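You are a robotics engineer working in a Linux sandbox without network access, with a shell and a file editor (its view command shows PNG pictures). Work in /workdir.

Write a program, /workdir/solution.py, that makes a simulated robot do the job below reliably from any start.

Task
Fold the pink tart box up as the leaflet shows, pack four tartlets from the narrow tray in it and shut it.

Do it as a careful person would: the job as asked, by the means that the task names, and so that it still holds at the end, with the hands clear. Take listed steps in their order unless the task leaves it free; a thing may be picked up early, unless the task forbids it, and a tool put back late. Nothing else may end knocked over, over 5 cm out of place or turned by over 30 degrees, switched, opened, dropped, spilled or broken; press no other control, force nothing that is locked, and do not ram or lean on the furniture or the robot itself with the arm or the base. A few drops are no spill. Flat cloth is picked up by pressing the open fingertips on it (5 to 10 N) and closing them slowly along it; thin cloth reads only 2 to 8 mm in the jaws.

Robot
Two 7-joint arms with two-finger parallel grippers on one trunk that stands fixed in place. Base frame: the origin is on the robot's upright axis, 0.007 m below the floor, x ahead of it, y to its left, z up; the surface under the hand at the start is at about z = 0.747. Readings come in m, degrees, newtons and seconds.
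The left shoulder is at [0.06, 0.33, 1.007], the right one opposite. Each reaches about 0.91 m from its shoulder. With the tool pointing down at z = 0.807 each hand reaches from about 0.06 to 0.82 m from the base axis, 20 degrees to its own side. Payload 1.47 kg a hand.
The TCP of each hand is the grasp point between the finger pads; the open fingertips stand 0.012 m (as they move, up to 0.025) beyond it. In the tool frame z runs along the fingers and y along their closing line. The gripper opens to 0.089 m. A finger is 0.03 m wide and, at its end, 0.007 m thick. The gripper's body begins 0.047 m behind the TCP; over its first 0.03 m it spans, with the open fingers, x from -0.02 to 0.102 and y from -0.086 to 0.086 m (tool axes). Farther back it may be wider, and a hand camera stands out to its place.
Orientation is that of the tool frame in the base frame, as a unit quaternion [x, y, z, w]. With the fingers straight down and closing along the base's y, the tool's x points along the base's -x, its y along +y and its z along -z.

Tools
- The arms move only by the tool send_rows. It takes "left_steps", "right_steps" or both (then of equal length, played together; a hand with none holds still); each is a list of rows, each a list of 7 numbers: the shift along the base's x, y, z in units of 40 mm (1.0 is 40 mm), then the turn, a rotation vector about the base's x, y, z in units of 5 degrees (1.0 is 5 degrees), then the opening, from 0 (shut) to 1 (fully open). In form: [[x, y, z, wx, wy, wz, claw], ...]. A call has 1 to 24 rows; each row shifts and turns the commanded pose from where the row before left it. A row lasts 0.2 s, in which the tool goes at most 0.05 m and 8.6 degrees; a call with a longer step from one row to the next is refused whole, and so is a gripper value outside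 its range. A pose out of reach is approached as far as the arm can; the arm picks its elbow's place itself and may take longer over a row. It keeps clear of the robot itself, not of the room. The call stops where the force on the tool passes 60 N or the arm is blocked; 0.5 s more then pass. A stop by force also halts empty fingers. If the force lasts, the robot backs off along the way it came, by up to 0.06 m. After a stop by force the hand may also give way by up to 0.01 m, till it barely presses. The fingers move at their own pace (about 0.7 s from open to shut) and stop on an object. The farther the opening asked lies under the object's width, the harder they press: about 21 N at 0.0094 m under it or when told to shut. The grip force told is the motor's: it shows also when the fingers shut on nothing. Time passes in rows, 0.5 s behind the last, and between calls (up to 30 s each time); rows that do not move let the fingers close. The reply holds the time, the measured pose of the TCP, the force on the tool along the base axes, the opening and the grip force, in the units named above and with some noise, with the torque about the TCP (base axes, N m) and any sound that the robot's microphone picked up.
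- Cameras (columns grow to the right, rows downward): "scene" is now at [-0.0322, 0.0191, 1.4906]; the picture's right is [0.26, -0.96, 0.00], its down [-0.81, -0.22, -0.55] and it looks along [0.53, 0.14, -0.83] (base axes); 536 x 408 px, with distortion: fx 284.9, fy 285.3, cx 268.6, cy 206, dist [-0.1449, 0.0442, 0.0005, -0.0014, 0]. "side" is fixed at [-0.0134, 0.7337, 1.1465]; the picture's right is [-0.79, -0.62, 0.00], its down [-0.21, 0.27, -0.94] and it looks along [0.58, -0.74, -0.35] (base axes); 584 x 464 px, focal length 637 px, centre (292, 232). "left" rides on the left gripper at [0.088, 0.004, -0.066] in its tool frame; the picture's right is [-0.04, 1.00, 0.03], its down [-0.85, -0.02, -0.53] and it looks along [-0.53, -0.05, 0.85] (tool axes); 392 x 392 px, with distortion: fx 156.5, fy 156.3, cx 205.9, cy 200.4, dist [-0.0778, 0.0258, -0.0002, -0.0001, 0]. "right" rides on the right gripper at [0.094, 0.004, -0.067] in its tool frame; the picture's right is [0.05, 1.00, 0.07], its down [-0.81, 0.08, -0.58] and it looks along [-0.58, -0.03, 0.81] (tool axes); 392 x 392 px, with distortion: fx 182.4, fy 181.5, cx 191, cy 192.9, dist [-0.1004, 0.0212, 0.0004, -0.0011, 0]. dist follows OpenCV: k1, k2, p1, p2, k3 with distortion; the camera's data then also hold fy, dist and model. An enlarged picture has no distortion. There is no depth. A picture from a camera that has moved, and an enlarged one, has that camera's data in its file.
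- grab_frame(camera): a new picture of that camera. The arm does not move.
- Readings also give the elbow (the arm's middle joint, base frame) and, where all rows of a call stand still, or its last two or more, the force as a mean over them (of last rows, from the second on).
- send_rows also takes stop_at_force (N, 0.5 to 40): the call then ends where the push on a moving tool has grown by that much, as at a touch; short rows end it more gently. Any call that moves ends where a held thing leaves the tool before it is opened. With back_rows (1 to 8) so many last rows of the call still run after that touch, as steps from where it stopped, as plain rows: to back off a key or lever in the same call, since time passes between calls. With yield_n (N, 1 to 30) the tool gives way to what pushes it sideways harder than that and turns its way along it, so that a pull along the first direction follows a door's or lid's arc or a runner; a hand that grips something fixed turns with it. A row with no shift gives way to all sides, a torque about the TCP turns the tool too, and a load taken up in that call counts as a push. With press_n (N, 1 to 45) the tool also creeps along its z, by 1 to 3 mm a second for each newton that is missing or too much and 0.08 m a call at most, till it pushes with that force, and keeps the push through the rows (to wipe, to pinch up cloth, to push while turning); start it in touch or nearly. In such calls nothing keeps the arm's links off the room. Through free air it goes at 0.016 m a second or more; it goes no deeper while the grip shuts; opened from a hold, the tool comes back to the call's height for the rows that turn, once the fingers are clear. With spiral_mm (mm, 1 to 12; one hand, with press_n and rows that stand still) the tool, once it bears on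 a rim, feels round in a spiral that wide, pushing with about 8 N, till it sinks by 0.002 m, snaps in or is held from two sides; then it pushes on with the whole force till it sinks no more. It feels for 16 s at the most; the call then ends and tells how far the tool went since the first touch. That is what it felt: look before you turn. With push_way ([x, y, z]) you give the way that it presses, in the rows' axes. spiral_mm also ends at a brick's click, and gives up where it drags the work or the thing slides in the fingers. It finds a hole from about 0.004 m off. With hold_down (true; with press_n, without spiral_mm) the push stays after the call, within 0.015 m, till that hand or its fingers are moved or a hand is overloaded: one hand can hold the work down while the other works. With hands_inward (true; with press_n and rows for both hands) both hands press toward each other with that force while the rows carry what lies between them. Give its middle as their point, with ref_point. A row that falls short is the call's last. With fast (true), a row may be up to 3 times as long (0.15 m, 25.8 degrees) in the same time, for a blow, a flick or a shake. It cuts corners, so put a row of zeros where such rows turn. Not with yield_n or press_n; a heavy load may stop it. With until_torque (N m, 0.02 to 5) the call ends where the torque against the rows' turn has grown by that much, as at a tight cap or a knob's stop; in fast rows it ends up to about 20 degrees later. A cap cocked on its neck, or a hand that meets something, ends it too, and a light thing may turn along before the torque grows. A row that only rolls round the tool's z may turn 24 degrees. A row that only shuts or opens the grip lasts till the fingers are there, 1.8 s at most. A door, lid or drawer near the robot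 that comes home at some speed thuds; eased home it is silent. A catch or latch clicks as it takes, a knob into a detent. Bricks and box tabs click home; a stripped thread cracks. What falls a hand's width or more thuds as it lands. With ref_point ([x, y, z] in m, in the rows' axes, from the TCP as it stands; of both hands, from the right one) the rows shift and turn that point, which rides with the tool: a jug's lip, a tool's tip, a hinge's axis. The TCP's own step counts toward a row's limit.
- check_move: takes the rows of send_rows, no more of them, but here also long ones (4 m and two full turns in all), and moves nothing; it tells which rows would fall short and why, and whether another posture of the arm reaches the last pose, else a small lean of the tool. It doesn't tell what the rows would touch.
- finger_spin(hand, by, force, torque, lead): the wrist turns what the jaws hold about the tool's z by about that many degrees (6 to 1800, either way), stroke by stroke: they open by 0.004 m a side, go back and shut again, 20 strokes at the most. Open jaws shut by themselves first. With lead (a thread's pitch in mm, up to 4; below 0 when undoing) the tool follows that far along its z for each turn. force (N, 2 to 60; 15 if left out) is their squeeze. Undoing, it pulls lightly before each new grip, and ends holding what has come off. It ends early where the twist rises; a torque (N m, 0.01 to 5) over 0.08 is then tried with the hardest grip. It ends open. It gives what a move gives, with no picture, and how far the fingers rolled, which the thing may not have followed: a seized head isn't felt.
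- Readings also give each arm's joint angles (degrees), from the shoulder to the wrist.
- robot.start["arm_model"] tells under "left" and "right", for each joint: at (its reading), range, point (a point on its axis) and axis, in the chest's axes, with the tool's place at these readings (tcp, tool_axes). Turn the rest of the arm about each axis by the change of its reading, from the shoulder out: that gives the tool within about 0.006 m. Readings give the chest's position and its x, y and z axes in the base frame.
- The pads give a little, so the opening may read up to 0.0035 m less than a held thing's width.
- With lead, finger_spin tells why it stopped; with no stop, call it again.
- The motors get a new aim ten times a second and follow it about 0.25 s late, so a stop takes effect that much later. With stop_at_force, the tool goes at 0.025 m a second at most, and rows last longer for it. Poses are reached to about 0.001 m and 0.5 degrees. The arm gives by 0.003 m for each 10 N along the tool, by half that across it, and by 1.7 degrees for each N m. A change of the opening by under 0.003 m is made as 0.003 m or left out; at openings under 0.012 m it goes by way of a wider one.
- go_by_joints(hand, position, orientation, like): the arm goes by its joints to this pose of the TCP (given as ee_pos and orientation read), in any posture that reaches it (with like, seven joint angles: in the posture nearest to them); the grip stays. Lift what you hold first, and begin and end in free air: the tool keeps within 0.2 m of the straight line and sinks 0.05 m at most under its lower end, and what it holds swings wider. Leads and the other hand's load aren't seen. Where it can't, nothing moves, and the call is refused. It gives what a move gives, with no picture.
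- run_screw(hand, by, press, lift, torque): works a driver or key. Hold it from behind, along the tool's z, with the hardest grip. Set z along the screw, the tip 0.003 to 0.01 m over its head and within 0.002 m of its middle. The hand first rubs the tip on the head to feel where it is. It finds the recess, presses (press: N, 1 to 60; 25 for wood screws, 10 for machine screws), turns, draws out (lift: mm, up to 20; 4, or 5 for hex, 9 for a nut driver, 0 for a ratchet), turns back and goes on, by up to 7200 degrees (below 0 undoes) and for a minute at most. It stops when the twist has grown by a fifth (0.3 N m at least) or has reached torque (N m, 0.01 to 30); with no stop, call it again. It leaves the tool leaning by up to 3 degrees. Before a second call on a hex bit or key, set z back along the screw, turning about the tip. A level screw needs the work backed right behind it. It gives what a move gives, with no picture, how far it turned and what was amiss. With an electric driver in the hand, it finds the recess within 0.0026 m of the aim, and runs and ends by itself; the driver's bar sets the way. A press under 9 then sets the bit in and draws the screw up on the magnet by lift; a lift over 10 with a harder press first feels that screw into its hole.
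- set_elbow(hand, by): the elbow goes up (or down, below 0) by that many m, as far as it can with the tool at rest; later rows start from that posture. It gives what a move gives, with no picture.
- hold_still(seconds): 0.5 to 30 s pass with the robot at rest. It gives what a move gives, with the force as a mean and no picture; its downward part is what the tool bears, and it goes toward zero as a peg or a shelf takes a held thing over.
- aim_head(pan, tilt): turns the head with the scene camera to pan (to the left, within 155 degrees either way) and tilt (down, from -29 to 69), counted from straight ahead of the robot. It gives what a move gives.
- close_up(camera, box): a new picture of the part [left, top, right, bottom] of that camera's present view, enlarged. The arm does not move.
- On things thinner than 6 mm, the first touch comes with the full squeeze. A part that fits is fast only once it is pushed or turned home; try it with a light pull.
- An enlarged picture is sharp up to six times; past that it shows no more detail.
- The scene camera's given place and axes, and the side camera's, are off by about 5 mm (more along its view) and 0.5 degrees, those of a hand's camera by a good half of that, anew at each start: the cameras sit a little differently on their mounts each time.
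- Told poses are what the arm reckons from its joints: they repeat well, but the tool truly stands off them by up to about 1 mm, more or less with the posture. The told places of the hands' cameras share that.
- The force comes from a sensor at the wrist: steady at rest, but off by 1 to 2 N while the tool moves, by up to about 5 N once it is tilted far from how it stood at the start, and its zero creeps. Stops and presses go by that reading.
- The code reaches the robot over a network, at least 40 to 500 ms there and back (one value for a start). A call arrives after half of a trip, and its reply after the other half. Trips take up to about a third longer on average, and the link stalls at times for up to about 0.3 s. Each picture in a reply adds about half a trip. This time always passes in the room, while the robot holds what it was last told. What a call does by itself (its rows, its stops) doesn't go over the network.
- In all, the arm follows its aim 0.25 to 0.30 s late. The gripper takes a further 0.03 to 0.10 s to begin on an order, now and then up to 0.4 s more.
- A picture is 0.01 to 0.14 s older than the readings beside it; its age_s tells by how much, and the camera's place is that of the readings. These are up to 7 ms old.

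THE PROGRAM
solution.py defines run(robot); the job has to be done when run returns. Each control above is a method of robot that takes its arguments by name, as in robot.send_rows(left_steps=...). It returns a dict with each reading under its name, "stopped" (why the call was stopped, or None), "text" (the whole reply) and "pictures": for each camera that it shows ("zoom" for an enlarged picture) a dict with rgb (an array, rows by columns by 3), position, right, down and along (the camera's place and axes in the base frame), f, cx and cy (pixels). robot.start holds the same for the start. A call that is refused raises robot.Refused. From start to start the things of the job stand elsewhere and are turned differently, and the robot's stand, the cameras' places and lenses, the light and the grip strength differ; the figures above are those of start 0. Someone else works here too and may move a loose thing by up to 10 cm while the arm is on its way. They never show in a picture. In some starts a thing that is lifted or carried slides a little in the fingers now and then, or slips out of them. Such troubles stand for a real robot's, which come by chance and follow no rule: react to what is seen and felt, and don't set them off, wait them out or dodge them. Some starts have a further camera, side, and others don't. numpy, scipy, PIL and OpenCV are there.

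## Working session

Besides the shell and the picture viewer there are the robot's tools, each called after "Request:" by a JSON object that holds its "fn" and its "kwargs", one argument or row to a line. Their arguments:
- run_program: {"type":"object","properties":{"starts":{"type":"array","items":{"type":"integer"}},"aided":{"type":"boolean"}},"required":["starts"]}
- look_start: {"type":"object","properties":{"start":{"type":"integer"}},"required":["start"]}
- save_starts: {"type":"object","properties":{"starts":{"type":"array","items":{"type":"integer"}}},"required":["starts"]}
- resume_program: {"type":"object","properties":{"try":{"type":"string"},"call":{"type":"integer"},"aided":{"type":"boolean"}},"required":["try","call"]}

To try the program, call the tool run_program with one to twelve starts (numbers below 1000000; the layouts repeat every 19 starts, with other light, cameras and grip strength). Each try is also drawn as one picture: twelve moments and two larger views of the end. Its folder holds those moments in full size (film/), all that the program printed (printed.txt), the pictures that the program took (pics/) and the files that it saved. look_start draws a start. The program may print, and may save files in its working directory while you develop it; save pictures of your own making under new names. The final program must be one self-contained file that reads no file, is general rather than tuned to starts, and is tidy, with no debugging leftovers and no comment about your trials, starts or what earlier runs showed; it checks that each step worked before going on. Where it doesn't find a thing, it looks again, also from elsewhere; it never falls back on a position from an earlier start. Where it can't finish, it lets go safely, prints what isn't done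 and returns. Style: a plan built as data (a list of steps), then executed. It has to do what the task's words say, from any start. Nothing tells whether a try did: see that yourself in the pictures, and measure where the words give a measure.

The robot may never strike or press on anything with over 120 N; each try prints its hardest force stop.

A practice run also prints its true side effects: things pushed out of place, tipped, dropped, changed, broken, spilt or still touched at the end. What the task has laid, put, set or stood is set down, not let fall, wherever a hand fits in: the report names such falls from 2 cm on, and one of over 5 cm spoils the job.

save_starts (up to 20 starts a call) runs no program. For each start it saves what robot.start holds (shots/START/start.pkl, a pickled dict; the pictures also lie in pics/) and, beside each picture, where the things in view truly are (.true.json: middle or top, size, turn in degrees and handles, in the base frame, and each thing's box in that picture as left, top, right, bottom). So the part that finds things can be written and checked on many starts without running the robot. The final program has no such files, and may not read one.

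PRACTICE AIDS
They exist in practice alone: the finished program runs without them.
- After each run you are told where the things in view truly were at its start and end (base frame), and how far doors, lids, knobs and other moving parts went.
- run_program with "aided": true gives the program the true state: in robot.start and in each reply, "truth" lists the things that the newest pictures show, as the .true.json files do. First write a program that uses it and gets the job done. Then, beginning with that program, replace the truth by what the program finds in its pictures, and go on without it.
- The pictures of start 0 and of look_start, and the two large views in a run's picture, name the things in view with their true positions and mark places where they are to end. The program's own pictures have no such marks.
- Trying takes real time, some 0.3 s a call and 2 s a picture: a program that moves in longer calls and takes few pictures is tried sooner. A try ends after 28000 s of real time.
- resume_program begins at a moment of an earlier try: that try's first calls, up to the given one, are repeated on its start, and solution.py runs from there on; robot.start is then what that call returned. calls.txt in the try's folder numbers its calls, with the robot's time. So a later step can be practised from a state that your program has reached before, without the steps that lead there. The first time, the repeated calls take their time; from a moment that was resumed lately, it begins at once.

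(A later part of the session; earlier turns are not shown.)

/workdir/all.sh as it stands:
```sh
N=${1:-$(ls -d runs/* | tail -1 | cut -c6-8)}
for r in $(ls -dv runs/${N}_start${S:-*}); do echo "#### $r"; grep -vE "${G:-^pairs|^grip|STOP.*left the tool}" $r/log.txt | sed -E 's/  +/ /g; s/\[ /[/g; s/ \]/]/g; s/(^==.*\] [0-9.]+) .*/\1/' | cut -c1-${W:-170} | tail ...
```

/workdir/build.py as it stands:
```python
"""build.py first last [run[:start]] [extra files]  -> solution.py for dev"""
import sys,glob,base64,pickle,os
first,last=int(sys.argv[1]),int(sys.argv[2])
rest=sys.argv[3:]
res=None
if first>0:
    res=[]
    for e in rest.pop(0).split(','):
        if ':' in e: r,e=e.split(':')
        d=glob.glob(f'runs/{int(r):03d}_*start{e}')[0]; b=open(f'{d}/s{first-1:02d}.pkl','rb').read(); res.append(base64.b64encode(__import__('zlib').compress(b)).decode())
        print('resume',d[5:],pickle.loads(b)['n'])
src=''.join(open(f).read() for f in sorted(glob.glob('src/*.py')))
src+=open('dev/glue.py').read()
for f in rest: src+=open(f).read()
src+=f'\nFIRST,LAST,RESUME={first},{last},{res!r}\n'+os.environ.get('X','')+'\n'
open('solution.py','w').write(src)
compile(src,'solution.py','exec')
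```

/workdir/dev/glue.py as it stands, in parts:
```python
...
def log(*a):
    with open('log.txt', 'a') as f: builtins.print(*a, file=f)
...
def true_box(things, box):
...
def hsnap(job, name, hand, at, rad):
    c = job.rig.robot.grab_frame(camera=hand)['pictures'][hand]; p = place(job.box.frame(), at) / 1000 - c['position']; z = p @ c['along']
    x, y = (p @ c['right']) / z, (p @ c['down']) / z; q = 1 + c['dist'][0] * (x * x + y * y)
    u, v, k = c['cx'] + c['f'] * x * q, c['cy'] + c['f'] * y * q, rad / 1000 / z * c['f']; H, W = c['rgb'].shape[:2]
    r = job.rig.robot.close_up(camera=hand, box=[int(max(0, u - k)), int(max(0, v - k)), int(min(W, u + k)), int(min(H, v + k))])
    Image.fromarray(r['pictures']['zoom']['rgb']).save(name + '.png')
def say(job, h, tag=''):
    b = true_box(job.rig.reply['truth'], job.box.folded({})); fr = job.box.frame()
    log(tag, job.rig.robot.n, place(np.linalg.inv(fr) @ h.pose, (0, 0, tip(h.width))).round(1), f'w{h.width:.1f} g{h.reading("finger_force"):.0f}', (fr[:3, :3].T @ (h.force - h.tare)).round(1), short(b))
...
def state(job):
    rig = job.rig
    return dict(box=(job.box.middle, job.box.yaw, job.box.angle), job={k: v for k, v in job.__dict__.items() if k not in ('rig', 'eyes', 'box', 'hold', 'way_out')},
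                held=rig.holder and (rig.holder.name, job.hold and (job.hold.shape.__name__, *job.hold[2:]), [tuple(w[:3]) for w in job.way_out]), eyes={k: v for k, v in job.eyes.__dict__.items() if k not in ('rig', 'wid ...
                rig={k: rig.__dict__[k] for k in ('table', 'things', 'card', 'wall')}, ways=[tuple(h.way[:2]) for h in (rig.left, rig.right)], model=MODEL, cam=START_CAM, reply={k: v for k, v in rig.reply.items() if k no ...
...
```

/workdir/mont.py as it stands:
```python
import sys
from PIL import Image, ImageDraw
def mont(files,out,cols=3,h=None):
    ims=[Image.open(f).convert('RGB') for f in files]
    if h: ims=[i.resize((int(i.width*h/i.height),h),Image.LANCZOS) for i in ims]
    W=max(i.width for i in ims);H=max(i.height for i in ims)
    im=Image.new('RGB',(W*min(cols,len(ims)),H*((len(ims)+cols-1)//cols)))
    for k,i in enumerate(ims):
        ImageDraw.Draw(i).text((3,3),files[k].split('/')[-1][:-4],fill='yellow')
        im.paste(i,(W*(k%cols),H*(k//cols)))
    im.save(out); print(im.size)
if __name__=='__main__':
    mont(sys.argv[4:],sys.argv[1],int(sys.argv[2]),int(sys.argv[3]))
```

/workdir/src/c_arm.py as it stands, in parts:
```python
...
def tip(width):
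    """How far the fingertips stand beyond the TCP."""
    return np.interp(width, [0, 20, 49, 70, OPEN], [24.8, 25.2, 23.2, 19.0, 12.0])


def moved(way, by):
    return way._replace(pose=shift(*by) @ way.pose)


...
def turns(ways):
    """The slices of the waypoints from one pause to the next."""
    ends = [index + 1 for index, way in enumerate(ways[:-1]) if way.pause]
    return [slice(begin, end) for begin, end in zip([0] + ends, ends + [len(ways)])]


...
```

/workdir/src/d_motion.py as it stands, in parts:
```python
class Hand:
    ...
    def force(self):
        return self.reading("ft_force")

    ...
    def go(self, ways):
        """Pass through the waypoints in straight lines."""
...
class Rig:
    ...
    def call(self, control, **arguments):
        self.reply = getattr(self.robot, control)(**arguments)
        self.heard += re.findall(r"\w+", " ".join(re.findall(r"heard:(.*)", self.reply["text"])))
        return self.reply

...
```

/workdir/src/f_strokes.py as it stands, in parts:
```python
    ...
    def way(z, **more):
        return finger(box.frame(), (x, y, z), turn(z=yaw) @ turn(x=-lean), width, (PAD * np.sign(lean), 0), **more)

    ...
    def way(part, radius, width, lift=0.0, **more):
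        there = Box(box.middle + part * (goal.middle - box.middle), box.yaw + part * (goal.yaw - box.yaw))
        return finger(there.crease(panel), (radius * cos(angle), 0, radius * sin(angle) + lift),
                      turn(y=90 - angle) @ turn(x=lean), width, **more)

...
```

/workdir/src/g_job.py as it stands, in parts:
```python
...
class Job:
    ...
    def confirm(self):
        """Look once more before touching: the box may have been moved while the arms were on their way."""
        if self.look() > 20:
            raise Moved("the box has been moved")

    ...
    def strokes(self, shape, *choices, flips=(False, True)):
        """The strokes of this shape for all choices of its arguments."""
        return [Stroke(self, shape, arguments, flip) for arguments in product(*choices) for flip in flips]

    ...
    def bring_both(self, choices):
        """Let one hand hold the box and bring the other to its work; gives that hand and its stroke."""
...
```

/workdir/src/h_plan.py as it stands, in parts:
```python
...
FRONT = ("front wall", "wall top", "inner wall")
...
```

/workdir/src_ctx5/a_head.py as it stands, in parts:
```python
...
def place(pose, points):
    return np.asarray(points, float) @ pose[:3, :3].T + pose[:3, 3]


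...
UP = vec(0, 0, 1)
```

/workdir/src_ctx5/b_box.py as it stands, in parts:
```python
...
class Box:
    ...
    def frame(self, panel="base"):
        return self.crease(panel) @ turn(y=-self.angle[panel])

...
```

```bash
cd /workdir; for r in 083 084; do W=200 T=200 G='^$' bash all.sh $r | sed -E 's/(nbe|fbe)=[-0-9]+ //g'; done
```

```text
#### runs/083_start21
pairs 4.9 left roll_over()f seat_tabs(20,-45) [-1. 16. 20. 122. 21. 45. 74.] [30. 7. -2. 138. 60. 23. -6.] gap 21.0
(0.8,32.0)30.3/7.6/52.7 led 328 [-45.7 -73.2 49.3] w29.6 g21 [11.2 -4.9 39.8] [495.5 -91.9 733.4] 200.0 ns=84 fs=84 nfe=94 ffe=96 fw=91 iw=102
sq 329 [-46.9 -79.8 20.] w32.7 g3 [-0.5 1. 8.1] [495.2 -91.9 733.5] 199.9 ns=87 fs=87 nfe=90 ffe=90 fw=90 wt=45 iw=120
sq 330 [-46.7 -87.6 20.4] w11.0 g26 [4.9 -12.7 15.3] [495.5 -91.8 733.6] 200.0 ns=88 fs=88 nfe=90 ffe=90 fw=90 wt=54 iw=125
sq 331 [-46.8 -86.8 20.1] w9.9 g24 [3.3 -8.2 10.] [495.7 -91.9 733.5] 199.9 ns=88 fs=88 nfe=90 ffe=90 fw=90 wt=54 iw=125
sq 332 [-47.3 -86.2 19.9] w8.0 g18 [0.7 -1.4 5.7] [495.7 -92. 733.5] 199.9 ns=88 fs=88 nfe=90 ffe=90 fw=90 wt=54 iw=126
sq 333 [-47.4 -85.4 19.7] w6.1 g28 [-0.6 1. 4.6] [495.7 -92. 733.5] 199.9 ns=88 fs=88 nfe=90 ffe=90 fw=90 wt=54 iw=126
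sq 334 [-47.3 -85.2 19.7] w6.5 g28 [-1.7 5. 3.2] [495.7 -92. 733.6] 199.9 ns=88 fs=88 nfe=90 ffe=90 fw=90 wt=53 iw=126
sq 335 [-45.7 -87.1 16.6] w10.3 g1 [-1.4 2.4 0.5] [495.7 -91.8 733.5] 199.9 ns=88 fs=88 nfe=90 ffe=90 fw=90 wt=52 iw=126
ready 336 [-46.2 -87.5 16.2] w9.5 g1 [0.4 -0.4 1.4] [494.6 -88.3 733.6] 199.9 ns=88 fs=88 nfe=90 ffe=90 fw=90 wt=50 iw=125
(2.3,12.2)90.2/55.1/119.8 R15 339 [64.9 -86.4 56.3] w0.0 g21 [2.3 -0.1 12.2] [494.6 -88.3 733.6] 199.9 ns=88 fs=88 nfe=90 ffe=90 fw=90 wt=55 iw=120
shut 340 [-46.4 -88.3 15.8] w6.5 g20 [-1.3 -2.3 1.1] [494.2 -89. 733.5] 199.5 ns=88 fs=88 nfe=90 ffe=90 fw=90 wt=58 iw=122
R45 344 [64.1 -86.9 55.5] w0.0 g20 [16. 4.9 42.1] [494.9 -88.5 733.8] 199.5 ns=88 fs=88 nfe=90 ffe=90 fw=90 wt=62 iw=118
 L 344 [-47.1 -88.5 15.8] w6.5 g19 [-3.6 -1.7 0.] [494.9 -88.5 733.8] 199.5 ns=88 fs=88 nfe=90 ffe=90 fw=90 wt=62 iw=118
down 346 [-47.5 -88.6 15.7] w6.5 g19 [-3.8 -3.8 3.] [495.2 -88.2 733.5] 199.5 ns=88 fs=88 nfe=90 ffe=90 fw=90 wt=65 iw=115
 R 346 [63.7 -86.8 55.1] w0.0 g21 [15.5 5. 41.6] [495.2 -88.2 733.5] 199.5 ns=88 fs=88 nfe=90 ffe=90 fw=90 wt=65 iw=115
down 347 [-47.7 -88.5 15.5] w6.5 g19 [-2.8 -4.1 3.4] [495.3 -88.1 733.4] 199.6 ns=88 fs=88 nfe=90 ffe=90 fw=90 wt=68 iw=113
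 R 347 [63.5 -86.7 55.] w0.0 g21 [14.3 5.1 40.7] [495.3 -88.1 733.4] 199.6 ns=88 fs=88 nfe=90 ffe=90 fw=90 wt=68 iw=113
down 348 [-47.8 -88.4 15.5] w6.5 g20 [-2.3 -5.3 7.4] [495.4 -88.2 733.4] 199.5 ns=89 fs=89 nfe=90 ffe=90 fw=90 wt=69 iw=111
 R 348 [63.4 -86.7 54.9] w0.0 g21 [14.2 5.2 40.3] [495.4 -88.2 733.4] 199.5 ns=89 fs=89 nfe=90 ffe=90 fw=90 wt=69 iw=111
down 349 [-47.9 -88.3 15.4] w6.5 g20 [-1.1 -7.3 11.6] [495.5 -88.4 733.4] 199.3 ns=89 fs=89 nfe=90 ffe=90 fw=90 wt=70 iw=110
 R 349 [63.3 -86.6 54.8] w0.0 g21 [13.7 5.2 39.9] [495.5 -88.4 733.4] 199.3 ns=89 fs=89 nfe=90 ffe=90 fw=90 wt=70 iw=110
down 350 [-48. -88.1 15.3] w6.5 g20 [0.2 -8.9 15.3] [495.7 -88.4 733.5] 199.3 ns=89 fs=89 nfe=90 ffe=90 fw=90 wt=71 iw=109
 R 350 [63.1 -86.6 54.5] w0.0 g21 [13.3 5.2 39.5] [495.7 -88.4 733.5] 199.3 ns=89 fs=89 nfe=90 ffe=90 fw=90 wt=71 iw=109
down 351 [-48.2 -88.3 15.3] w6.5 g20 [-0.2 -9.3 18.2] [495.7 -88.4 733.5] 199.3 ns=89 fs=89 nfe=90 ffe=90 fw=90 wt=73 iw=107
 R 351 [62.9 -86.5 54.4] w0.0 g21 [13.1 5.3 39.1] [495.7 -88.4 733.5] 199.3 ns=89 fs=89 nfe=90 ffe=90 fw=90 wt=73 iw=107
#### runs/084_start20
pairs 4.1 left roll_over()f seat_tabs(20,-45) [-3. 19. 15. 116. 20. 49. 69.] [19. 16. 12. 126. 48. 22. 6.] gap 21.0
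(1.3,32.2)30.4/1.4/57.2 led 308 [-45.4 -73.6 48.5] w29.3 g24 [9.4 -5. 31.9] [535.1 -151.3 735.9] 198.5 ns=84 fs=84 nfe=95 ffe=95 fw=91 wt=-4 iw=105
sq 309 [-46.6 -79.6 21.4] w32.3 g3 [0.1 0.5 7.7] [535.2 -151.3 735.9] 198.6 ns=87 fs=87 nfe=90 ffe=90 fw=90 wt=40 iw=120
sq 310 [-47.1 -88. 20.4] w12.9 g24 [7.3 -14.3 14.7] [535.3 -151.5 735.8] 198.4 ns=88 fs=88 nfe=90 ffe=90 fw=90 wt=53 iw=126
sq 311 [-47.1 -87.1 20.9] w10.6 g18 [5.5 -10.5 10.6] [535.4 -151.7 735.8] 198.3 ns=88 fs=88 nfe=90 ffe=90 fw=90 wt=53 iw=126
sq 312 [-47.2 -85.9 21.] w7.6 g23 [3.7 -5.4 7.8] [535.4 -151.7 735.8] 198.3 ns=88 fs=88 nfe=90 ffe=90 fw=90 wt=53 iw=126
sq 313 [-47.2 -85.5 20.6] w6.1 g20 [1. -1.6 5.9] [535.4 -151.7 735.8] 198.3 ns=88 fs=88 nfe=90 ffe=90 fw=90 wt=53 iw=126
sq 314 [-47.2 -84.9 20.6] w6.5 g20 [-2. 3.4 3.] [535.4 -151.7 735.8] 198.3 ns=88 fs=88 nfe=90 ffe=90 fw=90 wt=53 iw=126
sq 315 [-47. -86. 17.6] w8.4 g0 [-1.2 1.7 1.4] [535.4 -151.7 735.8] 198.3 ns=88 fs=88 nfe=90 ffe=90 fw=90 wt=52 iw=126
ready 316 [-46. -86.6 16.9] w8.7 g1 [1.1 -1.4 1.9] [533.7 -149.5 735.8] 198.5 ns=88 fs=88 nfe=90 ffe=90 fw=90 wt=51 iw=124
(1.4,12.6)90.4/55.6/120.6 R15 318 [63.8 -86. 57.] w0.0 g23 [1.4 -0.3 12.6] [533.7 -149.5 735.8] 198.5 ns=88 fs=88 nfe=90 ffe=90 fw=90 wt=56 iw=121
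shut 319 [-46.1 -86.8 16.5] w6.5 g23 [-2.3 -1.1 -0.5] [533.2 -150.2 736.2] 197.9 ns=88 fs=88 nfe=90 ffe=90 fw=90 wt=60 iw=120
R45 323 [63.5 -86.4 56.3] w0.0 g23 [14.5 1.3 42.9] [533.7 -150. 736.4] 198.1 ns=88 fs=88 nfe=90 ffe=90 fw=90 wt=61 iw=119
 L 323 [-46.3 -87. 16.5] w6.5 g23 [-3.9 -0.5 -0.5] [533.7 -150. 736.4] 198.1 ns=88 fs=88 nfe=90 ffe=90 fw=90 wt=61 iw=119
down 325 [-46.5 -87. 16.5] w6.5 g24 [-2.7 -2.9 1.9] [533.7 -150. 736.2] 198.1 ns=88 fs=88 nfe=90 ffe=90 fw=90 wt=61 iw=119
 R 325 [63.3 -86.4 56.2] w0.0 g22 [14.2 1.6 42.9] [533.7 -150. 736.2] 198.1 ns=88 fs=88 nfe=90 ffe=90 fw=90 wt=61 iw=119
down 326 [-46.6 -87. 16.4] w6.5 g24 [-1.2 -4.5 5.1] [533.9 -150. 736.2] 198.0 ns=88 fs=88 nfe=90 ffe=90 fw=90 wt=62 iw=118
 R 326 [63.2 -86.3 56.2] w0.0 g23 [13.9 1.6 42.4] [533.9 -150. 736.2] 198.0 ns=88 fs=88 nfe=90 ffe=90 fw=90 wt=62 iw=118
down 327 [-46.9 -87. 16.3] w6.5 g23 [0.2 -6.2 8.4] [533.9 -150. 736.2] 198.0 ns=88 fs=88 nfe=90 ffe=90 fw=90 wt=62 iw=118
 R 327 [63.1 -86.3 56.2] w0.0 g23 [13.6 1.8 42.2] [533.9 -150. 736.2] 198.0 ns=88 fs=88 nfe=90 ffe=90 fw=90 wt=62 iw=118
down 328 [-47. -86.9 16.3] w6.5 g23 [-0.4 -6.4 10.7] [533.9 -150. 736.2] 198.0 ns=88 fs=88 nfe=90 ffe=90 fw=90 wt=62 iw=118
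 R 328 [63. -86.1 56.2] w0.0 g23 [13.2 1.7 42.1] [533.9 -150. 736.2] 198.0 ns=88 fs=88 nfe=90 ffe=90 fw=90 wt=62 iw=118
down 329 [-47.1 -86.9 16.3] w6.5 g23 [0.6 -8. 13.9] [534.1 -150. 736.2] 197.9 ns=88 fs=88 nfe=90 ffe=90 fw=90 wt=62 iw=118
 R 329 [62.9 -86.1 56.1] w0.0 g22 [12.9 2. 41.7] [534.1 -150. 736.2] 197.9 ns=88 fs=88 nfe=90 ffe=90 fw=90 wt=62 iw=118
down 330 [-47.2 -86.7 16.3] w6.5 g24 [2.1 -9.6 17.2] [534.2 -150. 736.2] 197.9 ns=88 fs=88 nfe=90 ffe=90 fw=90 wt=63 iw=117
 R 330 [62.7 -85.9 56.1] w0.0 g23 [12.6 2. 41.5] [534.2 -150. 736.2] 197.9 ns=88 fs=88 nfe=90 ffe=90 fw=90 wt=63 iw=117
```

```bash
cd /workdir && cat > dev/x.py <<'E'

def extra(job):
    rig = job.rig; L, R = rig.hands; job.touched = FRONT
    L.tare = R.tare = np.zeros(3)
    job.box = true_box(rig.reply['truth'], job.box)
    L.go([L.way._replace(width=16)] * 2); say(job, L, 'wide')
    R.go([moved(R.way, -4 * UP)]); say(job, R, 'R')
    for k in range(9):
        R.go([moved(R.way, -2.5 * UP)]); say(job, R, 'R')
        if R.force[2] > 46: break
    hsnap(job, 'b1', 'right', (45, -85, 10), 45)
    for k in range(2):
        rig.call('hold_still', seconds=3); say(job, R, 'wait')
    for w in (12, 9, 6, 0):
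        L.go([L.way._replace(width=w)] * 3); say(job, L, 'shut')
E
python3 build.py 31 8 84:20 dev/x.py;  python3 mont.py v/a.png 2 420 runs/084_start20/b0.png runs/084_start20/b1.png
```

```text
resume 084_start20 316
(1056, 420)
```

Request:
{"fn": "resume_program", "kwargs": {
  "try": "084_start20",
  "call": 316,
  "aided": true
}}

```text
start 20: the program ran to its end; ended at 516 s after 20 calls; force stops 0; side effects: party box front is still touched; party box roll is still touched; party box inner is still touched; picture: runs/085_start20/film.png
truly, at the start (base frame, m): pink tart box middle [0.572, -0.136, 0.736], turned 169.0 degrees; tartlet middle [0.664, 0.092, 0.751], turned 82.0 degrees; pink tart box inside top [0.572, -0.137, 0.737], turned 169.0 degrees; tartlet middle [0.792, 0.076, 0.751], turned 159.0 degrees; tartlet middle [0.729, 0.104, 0.751], turned 52.0 degrees; tartlet middle [0.569, 0.149, 0.751], turned 33.0 degrees; seal ring middle [0.444, 0.247, 0.739], turned -107.0 degrees; pump barrel middle [0.56, 0.252, 0.761], turned -99.0 degrees; drip tray middle [0.476, 0.337, 0.744], turned -93.0 degrees; plunger spring middle [0.618, 0.214, 0.748], turned -84.0 degrees; pink tart box right side middle [0.461, -0.115, 0.736], turned to -0.0 degrees (shut 90.0, open 0.0); plunger knob middle [0.621, 0.296, 0.749], turned 115.0 degrees; pink tart box right front ear middle [0.483, -0.001, 0.736], turned to -0.0 degrees (shut 90.0, open 0.0); pink tart box right back ear middle [0.44, -0.229, 0.736], turned to 0.0 degrees (shut 90.0, open 0.0); pink tart box inner wall middle [0.604, 0.036, 0.736], turned to -0.0 degrees (shut 90.0, open 0.0); pink tart box wall top middle [0.599, 0.008, 0.736], turned to -0.0 degrees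 (shut 90.0, open 0.0)
truly, at the end (base frame, m): pink tart box middle [0.533, -0.146, 0.736], turned -162.0 degrees; tartlet middle [0.664, 0.092, 0.751], turned 82.0 degrees; pink tart box inside top [0.534, -0.147, 0.737], turned -162.0 degrees; tartlet middle [0.792, 0.076, 0.751], turned 159.0 degrees; tartlet middle [0.729, 0.104, 0.751], turned 52.0 degrees; tartlet middle [0.569, 0.149, 0.751], turned 33.0 degrees; pink tart box left front ear middle [0.56, -0.045, 0.763], turned to 89.6 degrees (shut 90.0, open 0.0); pink tart box wall top middle [0.506, -0.062, 0.79], turned to 87.2 degrees (shut 90.0, open 0.0); pink tart box inner wall middle [0.508, -0.07, 0.765], turned to 81.2 degrees (shut 90.0, open 0.0); pink tart box front wall middle [0.505, -0.06, 0.763], turned to 89.2 degrees (shut 90.0, open 0.0); pink tart box right front ear middle [0.452, -0.081, 0.763], turned to 89.6 degrees (shut 90.0, open 0.0); pink tart box right side middle [0.451, -0.173, 0.763], turned to 89.2 degrees (shut 90.0, open 0.0); pink tart box left side middle [0.615, -0.119, 0.763], turned to 89.2 degrees (shut 90.0, open 0.0); pink tart box right back ear middle [0.506, -0.248, 0.764], turned to 87.6 degrees (shut 90.0, open 0.0); pink tart box left back ear middle [0.616, -0.214, 0.764], turned to 83.9 degrees (shut 90.0, open 0.0); pink tart box back wall middle [0.57, -0.257, 0.736], turned to -0.0 degrees (shut 90.0, open 0.0)
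truly, parts that move: pink tart box right side turns from 90 (shut) to 0 (open) degrees: -0 at the start, -0 to 89.2 on the way, 89.2 at the end; pink tart box right front ear turns from 90 (shut) to 0 (open) degrees: -0 at the start, -0 to 95.6 on the way, 89.6 at the end; pink tart box right back ear turns from 90 (shut) to 0 (open) degrees: 0 at the start, 0 to 87.7 on the way, 87.6 at the end; pink tart box inner wall turns from 90 (shut) to 0 (open) degrees: -0 at the start, -0 to 126.5 on the way, 81.2 at the end; pink tart box wall top turns from 90 (shut) to 0 (open) degrees: -0 at the start, -3.7 to 89.4 on the way, 87.2 at the end; pink tart box left back ear turns from 90 (shut) to 0 (open) degrees: 84 at the start, 83.9 to 84 on the way, 83.9 at the end; pink tart box back wall turns from 90 (shut) to 0 (open) degrees: 0 at the start, -0.8 to 0 on the way, -0 at the end; pink tart box left side turns from 90 (shut) to 0 (open) degrees: 79.7 at the start, 79.5 to 89.2 on the way, 89.2 at the end
```

```bash
cd /workdir; W=200 T=200 G='^$' bash all.sh | sed -E 's/(nbe|fbe)=[-0-9]+ //g'; python3 mont.py v/a.png 3 420 runs/084_start20/b0.png runs/084_start20/b1.png runs/085_start20/b1.png
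```

```text
#### runs/085_start20
wide 318 [-47.7 -86.7 17.] w15.6 g0 [0.1 -0.6 0.6] [532.6 -146.4 735.8] 198.4 ns=88 fs=88 nfe=90 ffe=90 fw=90 wt=45 iw=120
R 319 [62.1 -86.2 57.1] w0.0 g23 [-0.1 0.3 1.3] [532.6 -146.4 735.8] 198.4 ns=88 fs=88 nfe=90 ffe=90 fw=90 wt=45 iw=120
R 320 [61.9 -86.3 56.7] w0.0 g23 [2.1 0.5 5.9] [532.6 -146.4 735.8] 198.4 ns=88 fs=88 nfe=90 ffe=90 fw=90 wt=45 iw=120
R 321 [61.8 -86.5 56.] w0.0 g22 [3.8 1.2 10.1] [532.6 -146.4 736.] 198.4 ns=88 fs=88 nfe=90 ffe=90 fw=90 wt=47 iw=118
R 322 [61.8 -86.6 55.7] w0.0 g23 [4.7 1.8 13.7] [532.6 -146.4 736.2] 198.4 ns=88 fs=88 nfe=90 ffe=90 fw=90 wt=50 iw=115
R 323 [61.4 -86.6 55.2] w0.0 g22 [6.3 2.5 17.4] [532.8 -146.2 736.3] 198.3 ns=88 fs=88 nfe=90 ffe=90 fw=89 wt=59 iw=107
R 324 [61.4 -86.1 54.2] w0.0 g22 [8.2 3.3 20.5] [533. -146.1 736.2] 198.3 ns=88 fs=88 nfe=90 ffe=90 fw=89 wt=75 iw=92
R 325 [61.3 -85.9 52.6] w0.0 g23 [9.4 3.5 22.7] [533. -146.2 735.9] 198.3 ns=89 fs=89 nfe=90 ffe=90 fw=89 wt=89 iw=78
R 326 [61.3 -86. 52.5] w0.0 g23 [12.7 4.3 27.4] [533. -146.2 736.1] 198.3 ns=89 fs=89 nfe=90 ffe=90 fw=89 wt=89 iw=78 bw=-1
R 327 [61.2 -85.9 52.4] w0.0 g23 [14.8 3.7 33.4] [533. -146.2 736.] 198.3 ns=89 fs=89 nfe=90 ffe=90 fw=89 wt=89 iw=78
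R 328 [61.2 -86.2 52.4] w0.0 g22 [18.1 5.2 38.4] [533. -146.1 736.1] 198.3 ns=89 fs=89 nfe=90 ffe=90 fw=89 wt=89 iw=78 bw=-1
wait 331 [60.9 -86.3 52.3] w0.0 g23 [17.8 5.2 37.8] [533.1 -145.9 736.2] 198.2 ns=89 fs=89 nfe=90 ffe=90 fw=89 wt=89 iw=78 bw=-1
wait 332 [60.6 -86.3 52.3] w0.0 g23 [17.3 5.1 37.6] [533.1 -145.9 736.2] 198.2 ns=89 fs=89 nfe=90 ffe=90 fw=89 wt=89 iw=78 bw=-1
shut 333 [-47.9 -87.4 17.2] w14.8 g7 [-1.9 -3.9 0.3] [533.1 -146.2 735.6] 198.2 ns=89 fs=89 nfe=90 ffe=90 fw=89 wt=89 iw=78
shut 334 [-48. -87.3 17.2] w14.8 g15 [-2.2 -3.7 0.2] [533.2 -146.1 735.6] 198.2 ns=89 fs=89 nfe=90 ffe=90 fw=89 wt=89 iw=78
shut 335 [-48. -87.7 17.3] w14.1 g28 [-1.7 -4.4 0.5] [533.2 -146. 735.7] 198.2 ns=89 fs=89 nfe=90 ffe=90 fw=89 wt=87 iw=81
shut 336 [-48. -87.7 17.3] w14.1 g28 [-1.6 -4.4 0.3] [533.2 -145.9 735.6] 198.2 ns=89 fs=89 nfe=90 ffe=90 fw=89 wt=87 iw=81
(1584, 420)
```

View /workdir/v/a.png

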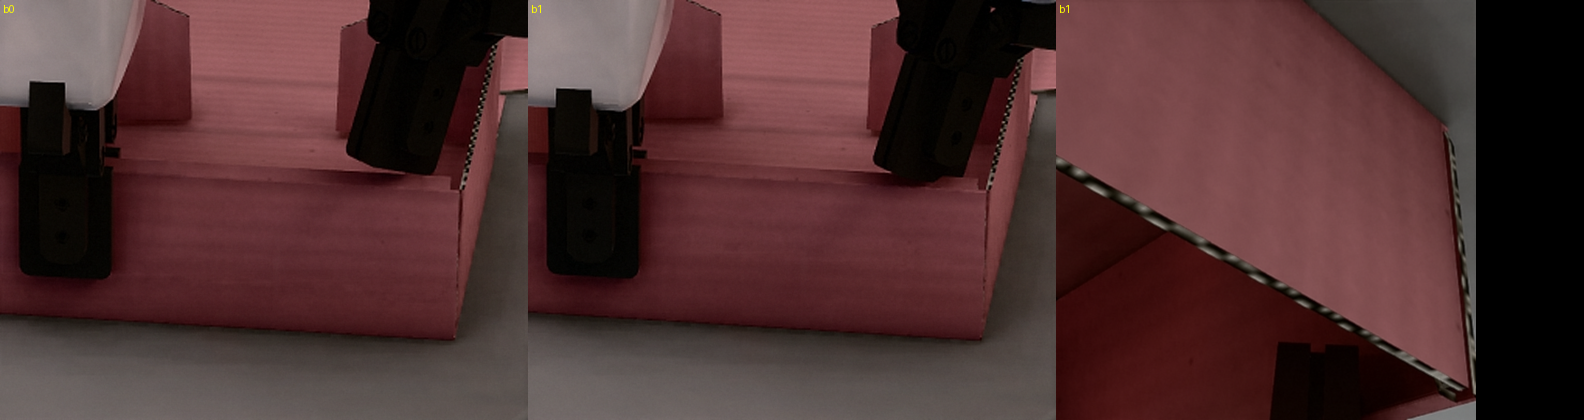

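```bash
cd /workdir && cat > dev/x.py <<'E'

def extra(job):
    rig = job.rig; L, R = rig.hands; job.touched = FRONT
    L.tare = R.tare = np.zeros(3)
    job.box = true_box(rig.reply['truth'], job.box)
    for w in (0, 7, 0, 6, 0, 5, 0, 4, 13, 7, 13, 5, 13, 6):
        L.go([L.way._replace(width=w)] * 2); say(job, L, f'w{w}')
    for k in range(11):
        R.go([moved(R.way, -2.5 * UP)]); say(job, R, 'R')
        if R.force[2] > 44 or 'click' in rig.heard: break
    say(job, L, 'L')
E
python3 build.py 31 8 84:20 dev/x.py
```

```text
resume 084_start20 316
```

Request:
{"fn": "resume_program", "kwargs": {
  "try": "084_start20",
  "call": 316,
  "aided": true
}}

```text
start 20: the program ran to its end; ended at 527 s after 24 calls; force stops 0; side effects: party box front is still touched; party box roll is still touched; party box inner is still touched; picture: runs/086_start20/film.png
truly, at the start (base frame, m): pink tart box middle [0.572, -0.136, 0.736], turned 169.0 degrees; tartlet middle [0.664, 0.092, 0.751], turned 82.0 degrees; pink tart box inside top [0.572, -0.137, 0.737], turned 169.0 degrees; tartlet middle [0.792, 0.076, 0.751], turned 159.0 degrees; tartlet middle [0.729, 0.104, 0.751], turned 52.0 degrees; tartlet middle [0.569, 0.149, 0.751], turned 33.0 degrees; seal ring middle [0.444, 0.247, 0.739], turned -107.0 degrees; pump barrel middle [0.56, 0.252, 0.761], turned -99.0 degrees; drip tray middle [0.476, 0.337, 0.744], turned -93.0 degrees; plunger spring middle [0.618, 0.214, 0.748], turned -84.0 degrees; pink tart box right side middle [0.461, -0.115, 0.736], turned to -0.0 degrees (shut 90.0, open 0.0); plunger knob middle [0.621, 0.296, 0.749], turned 115.0 degrees; pink tart box right front ear middle [0.483, -0.001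, 0.736], turned to -0.0 degrees (shut 90.0, open 0.0); pink tart box right back ear middle [0.44, -0.229, 0.736], turned to 0.0 degrees (shut 90.0, open 0.0); pink tart box inner wall middle [0.604, 0.036, 0.736], turned to -0.0 degrees (shut 90.0, open 0.0); pink tart box wall top middle [0.599, 0.008, 0.736], turned to -0.0 degrees (shut 90.0, open 0.0)
truly, at the end (base frame, m): pink tart box middle [0.534, -0.15, 0.737], turned -162.0 degrees; tartlet middle [0.664, 0.092, 0.751], turned 82.0 degrees; pink tart box inside top [0.535, -0.151, 0.738], turned -162.0 degrees; tartlet middle [0.792, 0.076, 0.751], turned 159.0 degrees; tartlet middle [0.729, 0.104, 0.751], turned 52.0 degrees; tartlet middle [0.569, 0.149, 0.751], turned 33.0 degrees; pink tart box left front ear middle [0.561, -0.049, 0.764], turned to 89.6 degrees (shut 90.0, open 0.0); pink tart box wall top middle [0.507, -0.066, 0.79], turned to 89.3 degrees (shut 90.0, open 0.0); pink tart box inner wall middle [0.507, -0.069, 0.764], turned to 91.2 degrees (shut 90.0, open 0.0); pink tart box front wall middle [0.506, -0.064, 0.764], turned to 89.7 degrees (shut 90.0, open 0.0); pink tart box right side middle [0.452, -0.177, 0.764], turned to 89.2 degrees (shut 90.0, open 0.0); pink tart box left side middle [0.616, -0.122, 0.764], turned to 89.2 degrees (shut 90.0, open 0.0); pink tart box right back ear middle [0.507, -0.252, 0.764], turned to 87.5 degrees (shut 90.0, open 0.0); pink tart box left back ear middle [0.617, -0.217, 0.764], turned to 83.9 degrees (shut 90.0, open 0.0); pink tart box back wall middle [0.571, -0.26, 0.737], turned to -0.4 degrees (shut 90.0, open 0.0); narrow tray middle [0.696, 0.108, 0.739], turned -102.0 degrees
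truly, parts that move: pink tart box right side turns from 90 (shut) to 0 (open) degrees: -0 at the start, -0 to 89.2 on the way, 89.2 at the end; pink tart box right front ear turns from 90 (shut) to 0 (open) degrees: -0 at the start, -0 to 90 on the way, 89.6 at the end; pink tart box right back ear turns from 90 (shut) to 0 (open) degrees: 0 at the start, 0 to 87.6 on the way, 87.5 at the end; pink tart box inner wall turns from 90 (shut) to 0 (open) degrees: -0 at the start, -0 to 126.5 on the way, 91.2 at the end; pink tart box wall top turns from 90 (shut) to 0 (open) degrees: -0 at the start, -0 to 89.3 on the way, 89.3 at the end; pink tart box left front ear turns from 90 (shut) to 0 (open) degrees: 89.9 at the start, 89.6 to 90 on the way, 89.6 at the end; pink tart box front wall turns from 90 (shut) to 0 (open) degrees: 90.3 at the start, 89.7 to 90.5 on the way, 89.7 at the end; pink tart box left side turns from 90 (shut) to 0 (open) degrees: 88.2 at the start, 88.1 to 89.2 on the way, 89.2 at the end
```

```bash
cd /workdir; W=200 T=200 G='^$' bash all.sh | sed -E 's/(nbe|fbe|nfe|ffe|fs)=[-0-9]+ //g'
```

```text
#### runs/086_start20
w0 318 [-47.9 -87.1 17.1] w6.1 g22 [-0.3 -1.3 1.8] [533.1 -150. 736.4] 197.9 ns=88 fw=90 wt=53 iw=126
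w7 319 [-47.7 -87.2 17.1] w8.0 g4 [0.2 -1.1 0.6] [532.6 -149. 736.2] 197.9 ns=88 fw=90 wt=50 iw=126
w0 320 [-47.6 -87.1 17.] w6.1 g28 [0.3 -0.3 -0.2] [533.4 -150. 736.5] 198.2 ns=88 fw=90 wt=53 iw=126 bw=-1
w6 321 [-47.7 -87. 17.3] w8.0 g4 [0.6 -1.5 1.8] [533.4 -149.6 736.2] 198.4 ns=88 fw=90 wt=50 iw=126
w0 322 [-47.8 -86.9 17.2] w7.6 g3 [-0. -1.3 1.7] [533.6 -149.9 736.] 198.2 ns=88 fw=90 wt=52 iw=125
w5 323 [-47.5 -86.8 17.2] w6.1 g18 [0.2 -0.3 0.] [533.6 -150.6 736.4] 198.3 ns=88 fw=90 wt=53 iw=126 bw=-1
w0 324 [-47.6 -87. 17.2] w6.1 g19 [0.3 -0.2 -0.2] [533.6 -150.1 736.5] 198.2 ns=88 fw=90 wt=54 iw=126 bw=-1
w4 325 [-47.7 -86.8 17.1] w6.5 g7 [-0.9 0.3 1.5] [533.6 -150.6 736.2] 198.3 ns=88 fw=90 wt=54 iw=125
w13 326 [-46.9 -87. 16.3] w12.9 g0 [0.5 0. 1.] [532.3 -147.5 735.9] 198.4 ns=88 fw=90 wt=48 iw=122
w7 327 [-46.9 -87.3 16.4] w6.8 g5 [0.1 -0.4 -0.4] [532.9 -149.8 736.7] 198.4 ns=88 fw=90 wt=52 iw=126 bw=-1
w13 328 [-46.8 -86.7 16.8] w12.9 g1 [0.2 0.5 0.3] [532.3 -147.8 735.9] 198.4 ns=88 fw=90 wt=48 iw=122
w5 329 [-46.9 -87.2 16.6] w6.1 g28 [0.4 -0.4 -0.1] [533.2 -150.1 736.5] 198.4 ns=88 fw=90 wt=53 iw=126 bw=-1
w13 330 [-46.8 -87.1 16.8] w13.7 g1 [0.1 0.1 0.6] [532.2 -147. 735.8] 198.4 ns=88 fw=90 wt=46 iw=122
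w6 331 [-46.9 -87.3 16.7] w6.5 g8 [0. -0.2 -0.5] [533. -150.3 736.7] 198.4 ns=88 fw=90 wt=54 iw=126 bw=-1
R 332 [62. -86.4 58.6] w0.0 g22 [-0.3 0.4 2.3] [533.2 -149.9 736.5] 198.3 ns=88 fw=90 wt=54 iw=125 bw=-1
R 333 [62. -86.5 58.1] w0.0 g22 [1.4 0.2 6.8] [533.2 -149.9 736.4] 198.3 ns=88 fw=90 wt=54 iw=125 bw=-1
R 334 [61.8 -86.4 58.] w0.0 g23 [3.4 0.7 11.2] [533.2 -149.9 736.4] 198.4 ns=88 fw=90 wt=55 iw=125 bw=-1
R 335 [61.7 -86.4 57.8] w0.0 g23 [4.1 1.2 14.9] [533.2 -149.9 736.4] 198.4 ns=88 fw=90 wt=55 iw=124 bw=-1
R 336 [61.5 -86.6 57.6] w0.0 g22 [6.9 1.7 21.4] [533.4 -149.9 736.5] 198.3 ns=88 fw=90 wt=56 iw=124 bw=-1
R 337 [61.3 -86.7 57.5] w0.0 g23 [9. 1.8 25.6] [533.5 -149.8 736.5] 198.3 ns=88 fw=90 wt=56 iw=124 bw=-1
R 338 [61.1 -86.7 57.5] w0.0 g23 [10. 1.3 29.1] [533.8 -149.8 736.4] 198.4 ns=88 fw=90 wt=58 iw=121
R 339 [60.8 -86.6 56.8] w0.0 g23 [12. 1.7 33.] [534.1 -149.7 736.2] 198.4 ns=89 fw=90 wt=68 iw=112
 ! 340 heard: click, click
R 340 [60.7 -86.3 55.3] w0.0 g22 [12.5 3.4 35.5] [534.1 -149.5 736.3] 198.3 ns=89 fw=90 wt=89 iw=91
L 340 [-48.2 -87.7 16.7] w6.5 g8 [-4.2 -0.5 -0.1] [534.1 -149.5 736.3] 198.3 ns=89 fw=90 wt=89 iw=91
```

```bash
cd /workdir
cat > dev/x.py <<'E'

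def extra(job):
    rig = job.rig; L, R = rig.hands; job.touched = FRONT
    hand, stroke = job.bring_both([(L, job.strokes(roll_over), job.strokes(seat_tabs, (20, 28), (-25, -45)))])
    job.confirm()
    pickle.dump(state(job), open('s30.pkl', 'wb'))
    works, helps = ([ways[part] for part in turns(ways)] for ways in (stroke(), job.hold()))
    L.go(works[0][:4])
    for k, w in enumerate(works[0][4:-6]):
        L.go([w]); log(place(np.linalg.inv(job.box.frame()) @ w.pose, (0, 0, tip(w.width))), round(w.width)); say(job, L, 'ld'); hsnap(job, f'b{k}', 'left', (-45, -75, 45), 42)
E
python3 build.py 9 8 81:20 dev/x.py
```

```text
resume 081_start20 290
```

Request:
{"fn": "resume_program", "kwargs": {
  "try": "081_start20",
  "call": 290,
  "aided": true
}}

```text
start 20: the program ran to its end; ended at 488 s after 43 calls; force stops 0; side effects: party box is still touched; party box inner is still touched; picture: runs/087_start20/film.png
truly, at the start (base frame, m): pink tart box middle [0.572, -0.136, 0.736], turned 169.0 degrees; tartlet middle [0.664, 0.092, 0.751], turned 82.0 degrees; pink tart box inside top [0.572, -0.137, 0.737], turned 169.0 degrees; tartlet middle [0.792, 0.076, 0.751], turned 159.0 degrees; tartlet middle [0.729, 0.104, 0.751], turned 52.0 degrees; tartlet middle [0.569, 0.149, 0.751], turned 33.0 degrees; seal ring middle [0.444, 0.247, 0.739], turned -107.0 degrees; pump barrel middle [0.56, 0.252, 0.761], turned -99.0 degrees; drip tray middle [0.476, 0.337, 0.744], turned -93.0 degrees; plunger spring middle [0.618, 0.214, 0.748], turned -84.0 degrees; pink tart box right side middle [0.461, -0.115, 0.736], turned to -0.0 degrees (shut 90.0, open 0.0); plunger knob middle [0.621, 0.296, 0.749], turned 115.0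 degrees; pink tart box right front ear middle [0.483, -0.001, 0.736], turned to -0.0 degrees (shut 90.0, open 0.0); pink tart box right back ear middle [0.44, -0.229, 0.736], turned to 0.0 degrees (shut 90.0, open 0.0); pink tart box inner wall middle [0.604, 0.036, 0.736], turned to -0.0 degrees (shut 90.0, open 0.0); pink tart box wall top middle [0.599, 0.008, 0.736], turned to -0.0 degrees (shut 90.0, open 0.0)
truly, at the end (base frame, m): pink tart box middle [0.535, -0.151, 0.736], turned -161.0 degrees; tartlet middle [0.664, 0.092, 0.751], turned 82.0 degrees; pink tart box inside top [0.536, -0.152, 0.737], turned -161.0 degrees; tartlet middle [0.792, 0.076, 0.751], turned 159.0 degrees; tartlet middle [0.729, 0.104, 0.751], turned 52.0 degrees; tartlet middle [0.569, 0.149, 0.751], turned 33.0 degrees; pink tart box left front ear middle [0.562, -0.05, 0.764], turned to 89.9 degrees (shut 90.0, open 0.0); pink tart box inner wall middle [0.511, -0.078, 0.77], turned to 128.9 degrees (shut 90.0, open 0.0); pink tart box front wall middle [0.507, -0.067, 0.764], turned to 90.4 degrees (shut 90.0, open 0.0); pink tart box wall top middle [0.507, -0.068, 0.793], turned to 29.3 degrees (shut 90.0, open 0.0); pink tart box right back ear middle [0.508, -0.254, 0.764], turned to 87.7 degrees (shut 90.0, open 0.0); pink tart box right side middle [0.453, -0.179, 0.763], turned to 87.5 degrees (shut 90.0, open 0.0); pink tart box left back ear middle [0.62, -0.218, 0.764], turned to 84.0 degrees (shut 90.0, open 0.0); pink tart box left side middle [0.618, -0.123, 0.763], turned to 87.5 degrees (shut 90.0, open 0.0); pink tart box back wall middle [0.573, -0.262, 0.736], turned to 0.0 degrees (shut 90.0, open 0.0); pink tart box right front ear middle [0.453, -0.087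, 0.764], turned to 89.9 degrees (shut 90.0, open 0.0)
truly, parts that move: pink tart box right side turns from 90 (shut) to 0 (open) degrees: -0 at the start, -0 to 87.5 on the way, 87.5 at the end; pink tart box right front ear turns from 90 (shut) to 0 (open) degrees: -0 at the start, -0 to 96 on the way, 89.9 at the end; pink tart box right back ear turns from 90 (shut) to 0 (open) degrees: 0 at the start, 0 to 87.7 on the way, 87.7 at the end; pink tart box inner wall turns from 90 (shut) to 0 (open) degrees: -0 at the start, -0 to 129.1 on the way, 128.9 at the end; pink tart box wall top turns from 90 (shut) to 0 (open) degrees: -0 at the start, -0 to 29.3 on the way, 29.3 at the end; pink tart box left back ear turns from 90 (shut) to 0 (open) degrees: 84 at the start, 84 to 84 on the way, 84 at the end; pink tart box back wall turns from 90 (shut) to 0 (open) degrees: 0 at the start, 0 to 0 on the way, 0 at the end; pink tart box left side turns from 90 (shut) to 0 (open) degrees: 79.7 at the start, 79.5 to 87.5 on the way, 87.5 at the end
```

```bash
cd /workdir; W=200 T=200 G='^$' bash all.sh | sed -E 's/(nbe|fbe)=[-0-9]+ //g'; python3 mont.py v/a.png 4 330 runs/087_start20/b?.png
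```

```text
#### runs/087_start20
pairs 4.1 left roll_over()f seat_tabs(20,-45) [-3. 19. 15. 116. 20. 49. 69.] [19. 16. 12. 126. 48. 22. 6.] gap 21.0
(1.5,33.5)30.5/1.4/57.2 [-45. -75.6 65.3] 51
ld 306 [-45.7 -76.6 65.9] w52.1 g1 [0.2 -0.9 -0.8] [535.1 -151.4 735.9] 198.6 ns=79 fs=80 nfe=88 ffe=88 fw=84 wt=2 iw=58
[-45. -72.4 57.3] 48
ld 309 [-45.4 -73. 58.] w48.6 g0 [0.8 -0.6 0.1] [535. -151.3 735.9] 198.6 ns=79 fs=80 nfe=88 ffe=88 fw=85 wt=4 iw=71
[-45. -71.6 49.7] 45
ld 312 [-46.2 -70.4 53.3] w44.8 g2 [-0. 0.5 3.6] [535. -151.2 736.1] 198.6 ns=80 fs=80 nfe=93 ffe=93 fw=88 wt=4 iw=80
[-45. -72.4 42.5] 41
ld 315 [-45.9 -68.4 50.6] w42.9 g6 [0.7 2.7 9.1] [535.2 -151.4 735.8] 198.5 ns=81 fs=81 nfe=95 ffe=95 fw=90 wt=3 iw=87
[-45. -74.4 34.7] 35
ld 318 [-46. -69.3 49.1] w39.9 g13 [3.7 -0.6 18.2] [535.3 -151.3 736.] 198.5 ns=82 fs=82 nfe=94 ffe=94 fw=90 iw=96
 STOP stopped in row 3 (left hand): the held thing left the tool; the commanded pose is now the measured one
[-45. -77.5 28.2] 28
ld 325 [-46.4 -77.6 30.4] w29.3 g1 [-0.8 -0.5 5.1] [535.3 -151.2 735.8] 198.6 ns=86 fs=86 nfe=90 ffe=90 fw=90 wt=15 iw=121
[-45. -81. 23.5] 21
ld 328 [-46.4 -77.8 28.2] w23.2 g8 [-1. 4.1 6.2] [535.3 -151.2 735.9] 198.6 ns=86 fs=86 nfe=90 ffe=90 fw=90 wt=19 iw=124
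[-45. -82.2 14.4] 30
ld 331 [-44.4 -81.2 14.5] w28.9 g1 [-0.4 1.2 3.4] [535.4 -151.2 735.7] 198.7 ns=88 fs=88 nfe=90 ffe=90 fw=90 wt=29 iw=129
(1320, 660)
```

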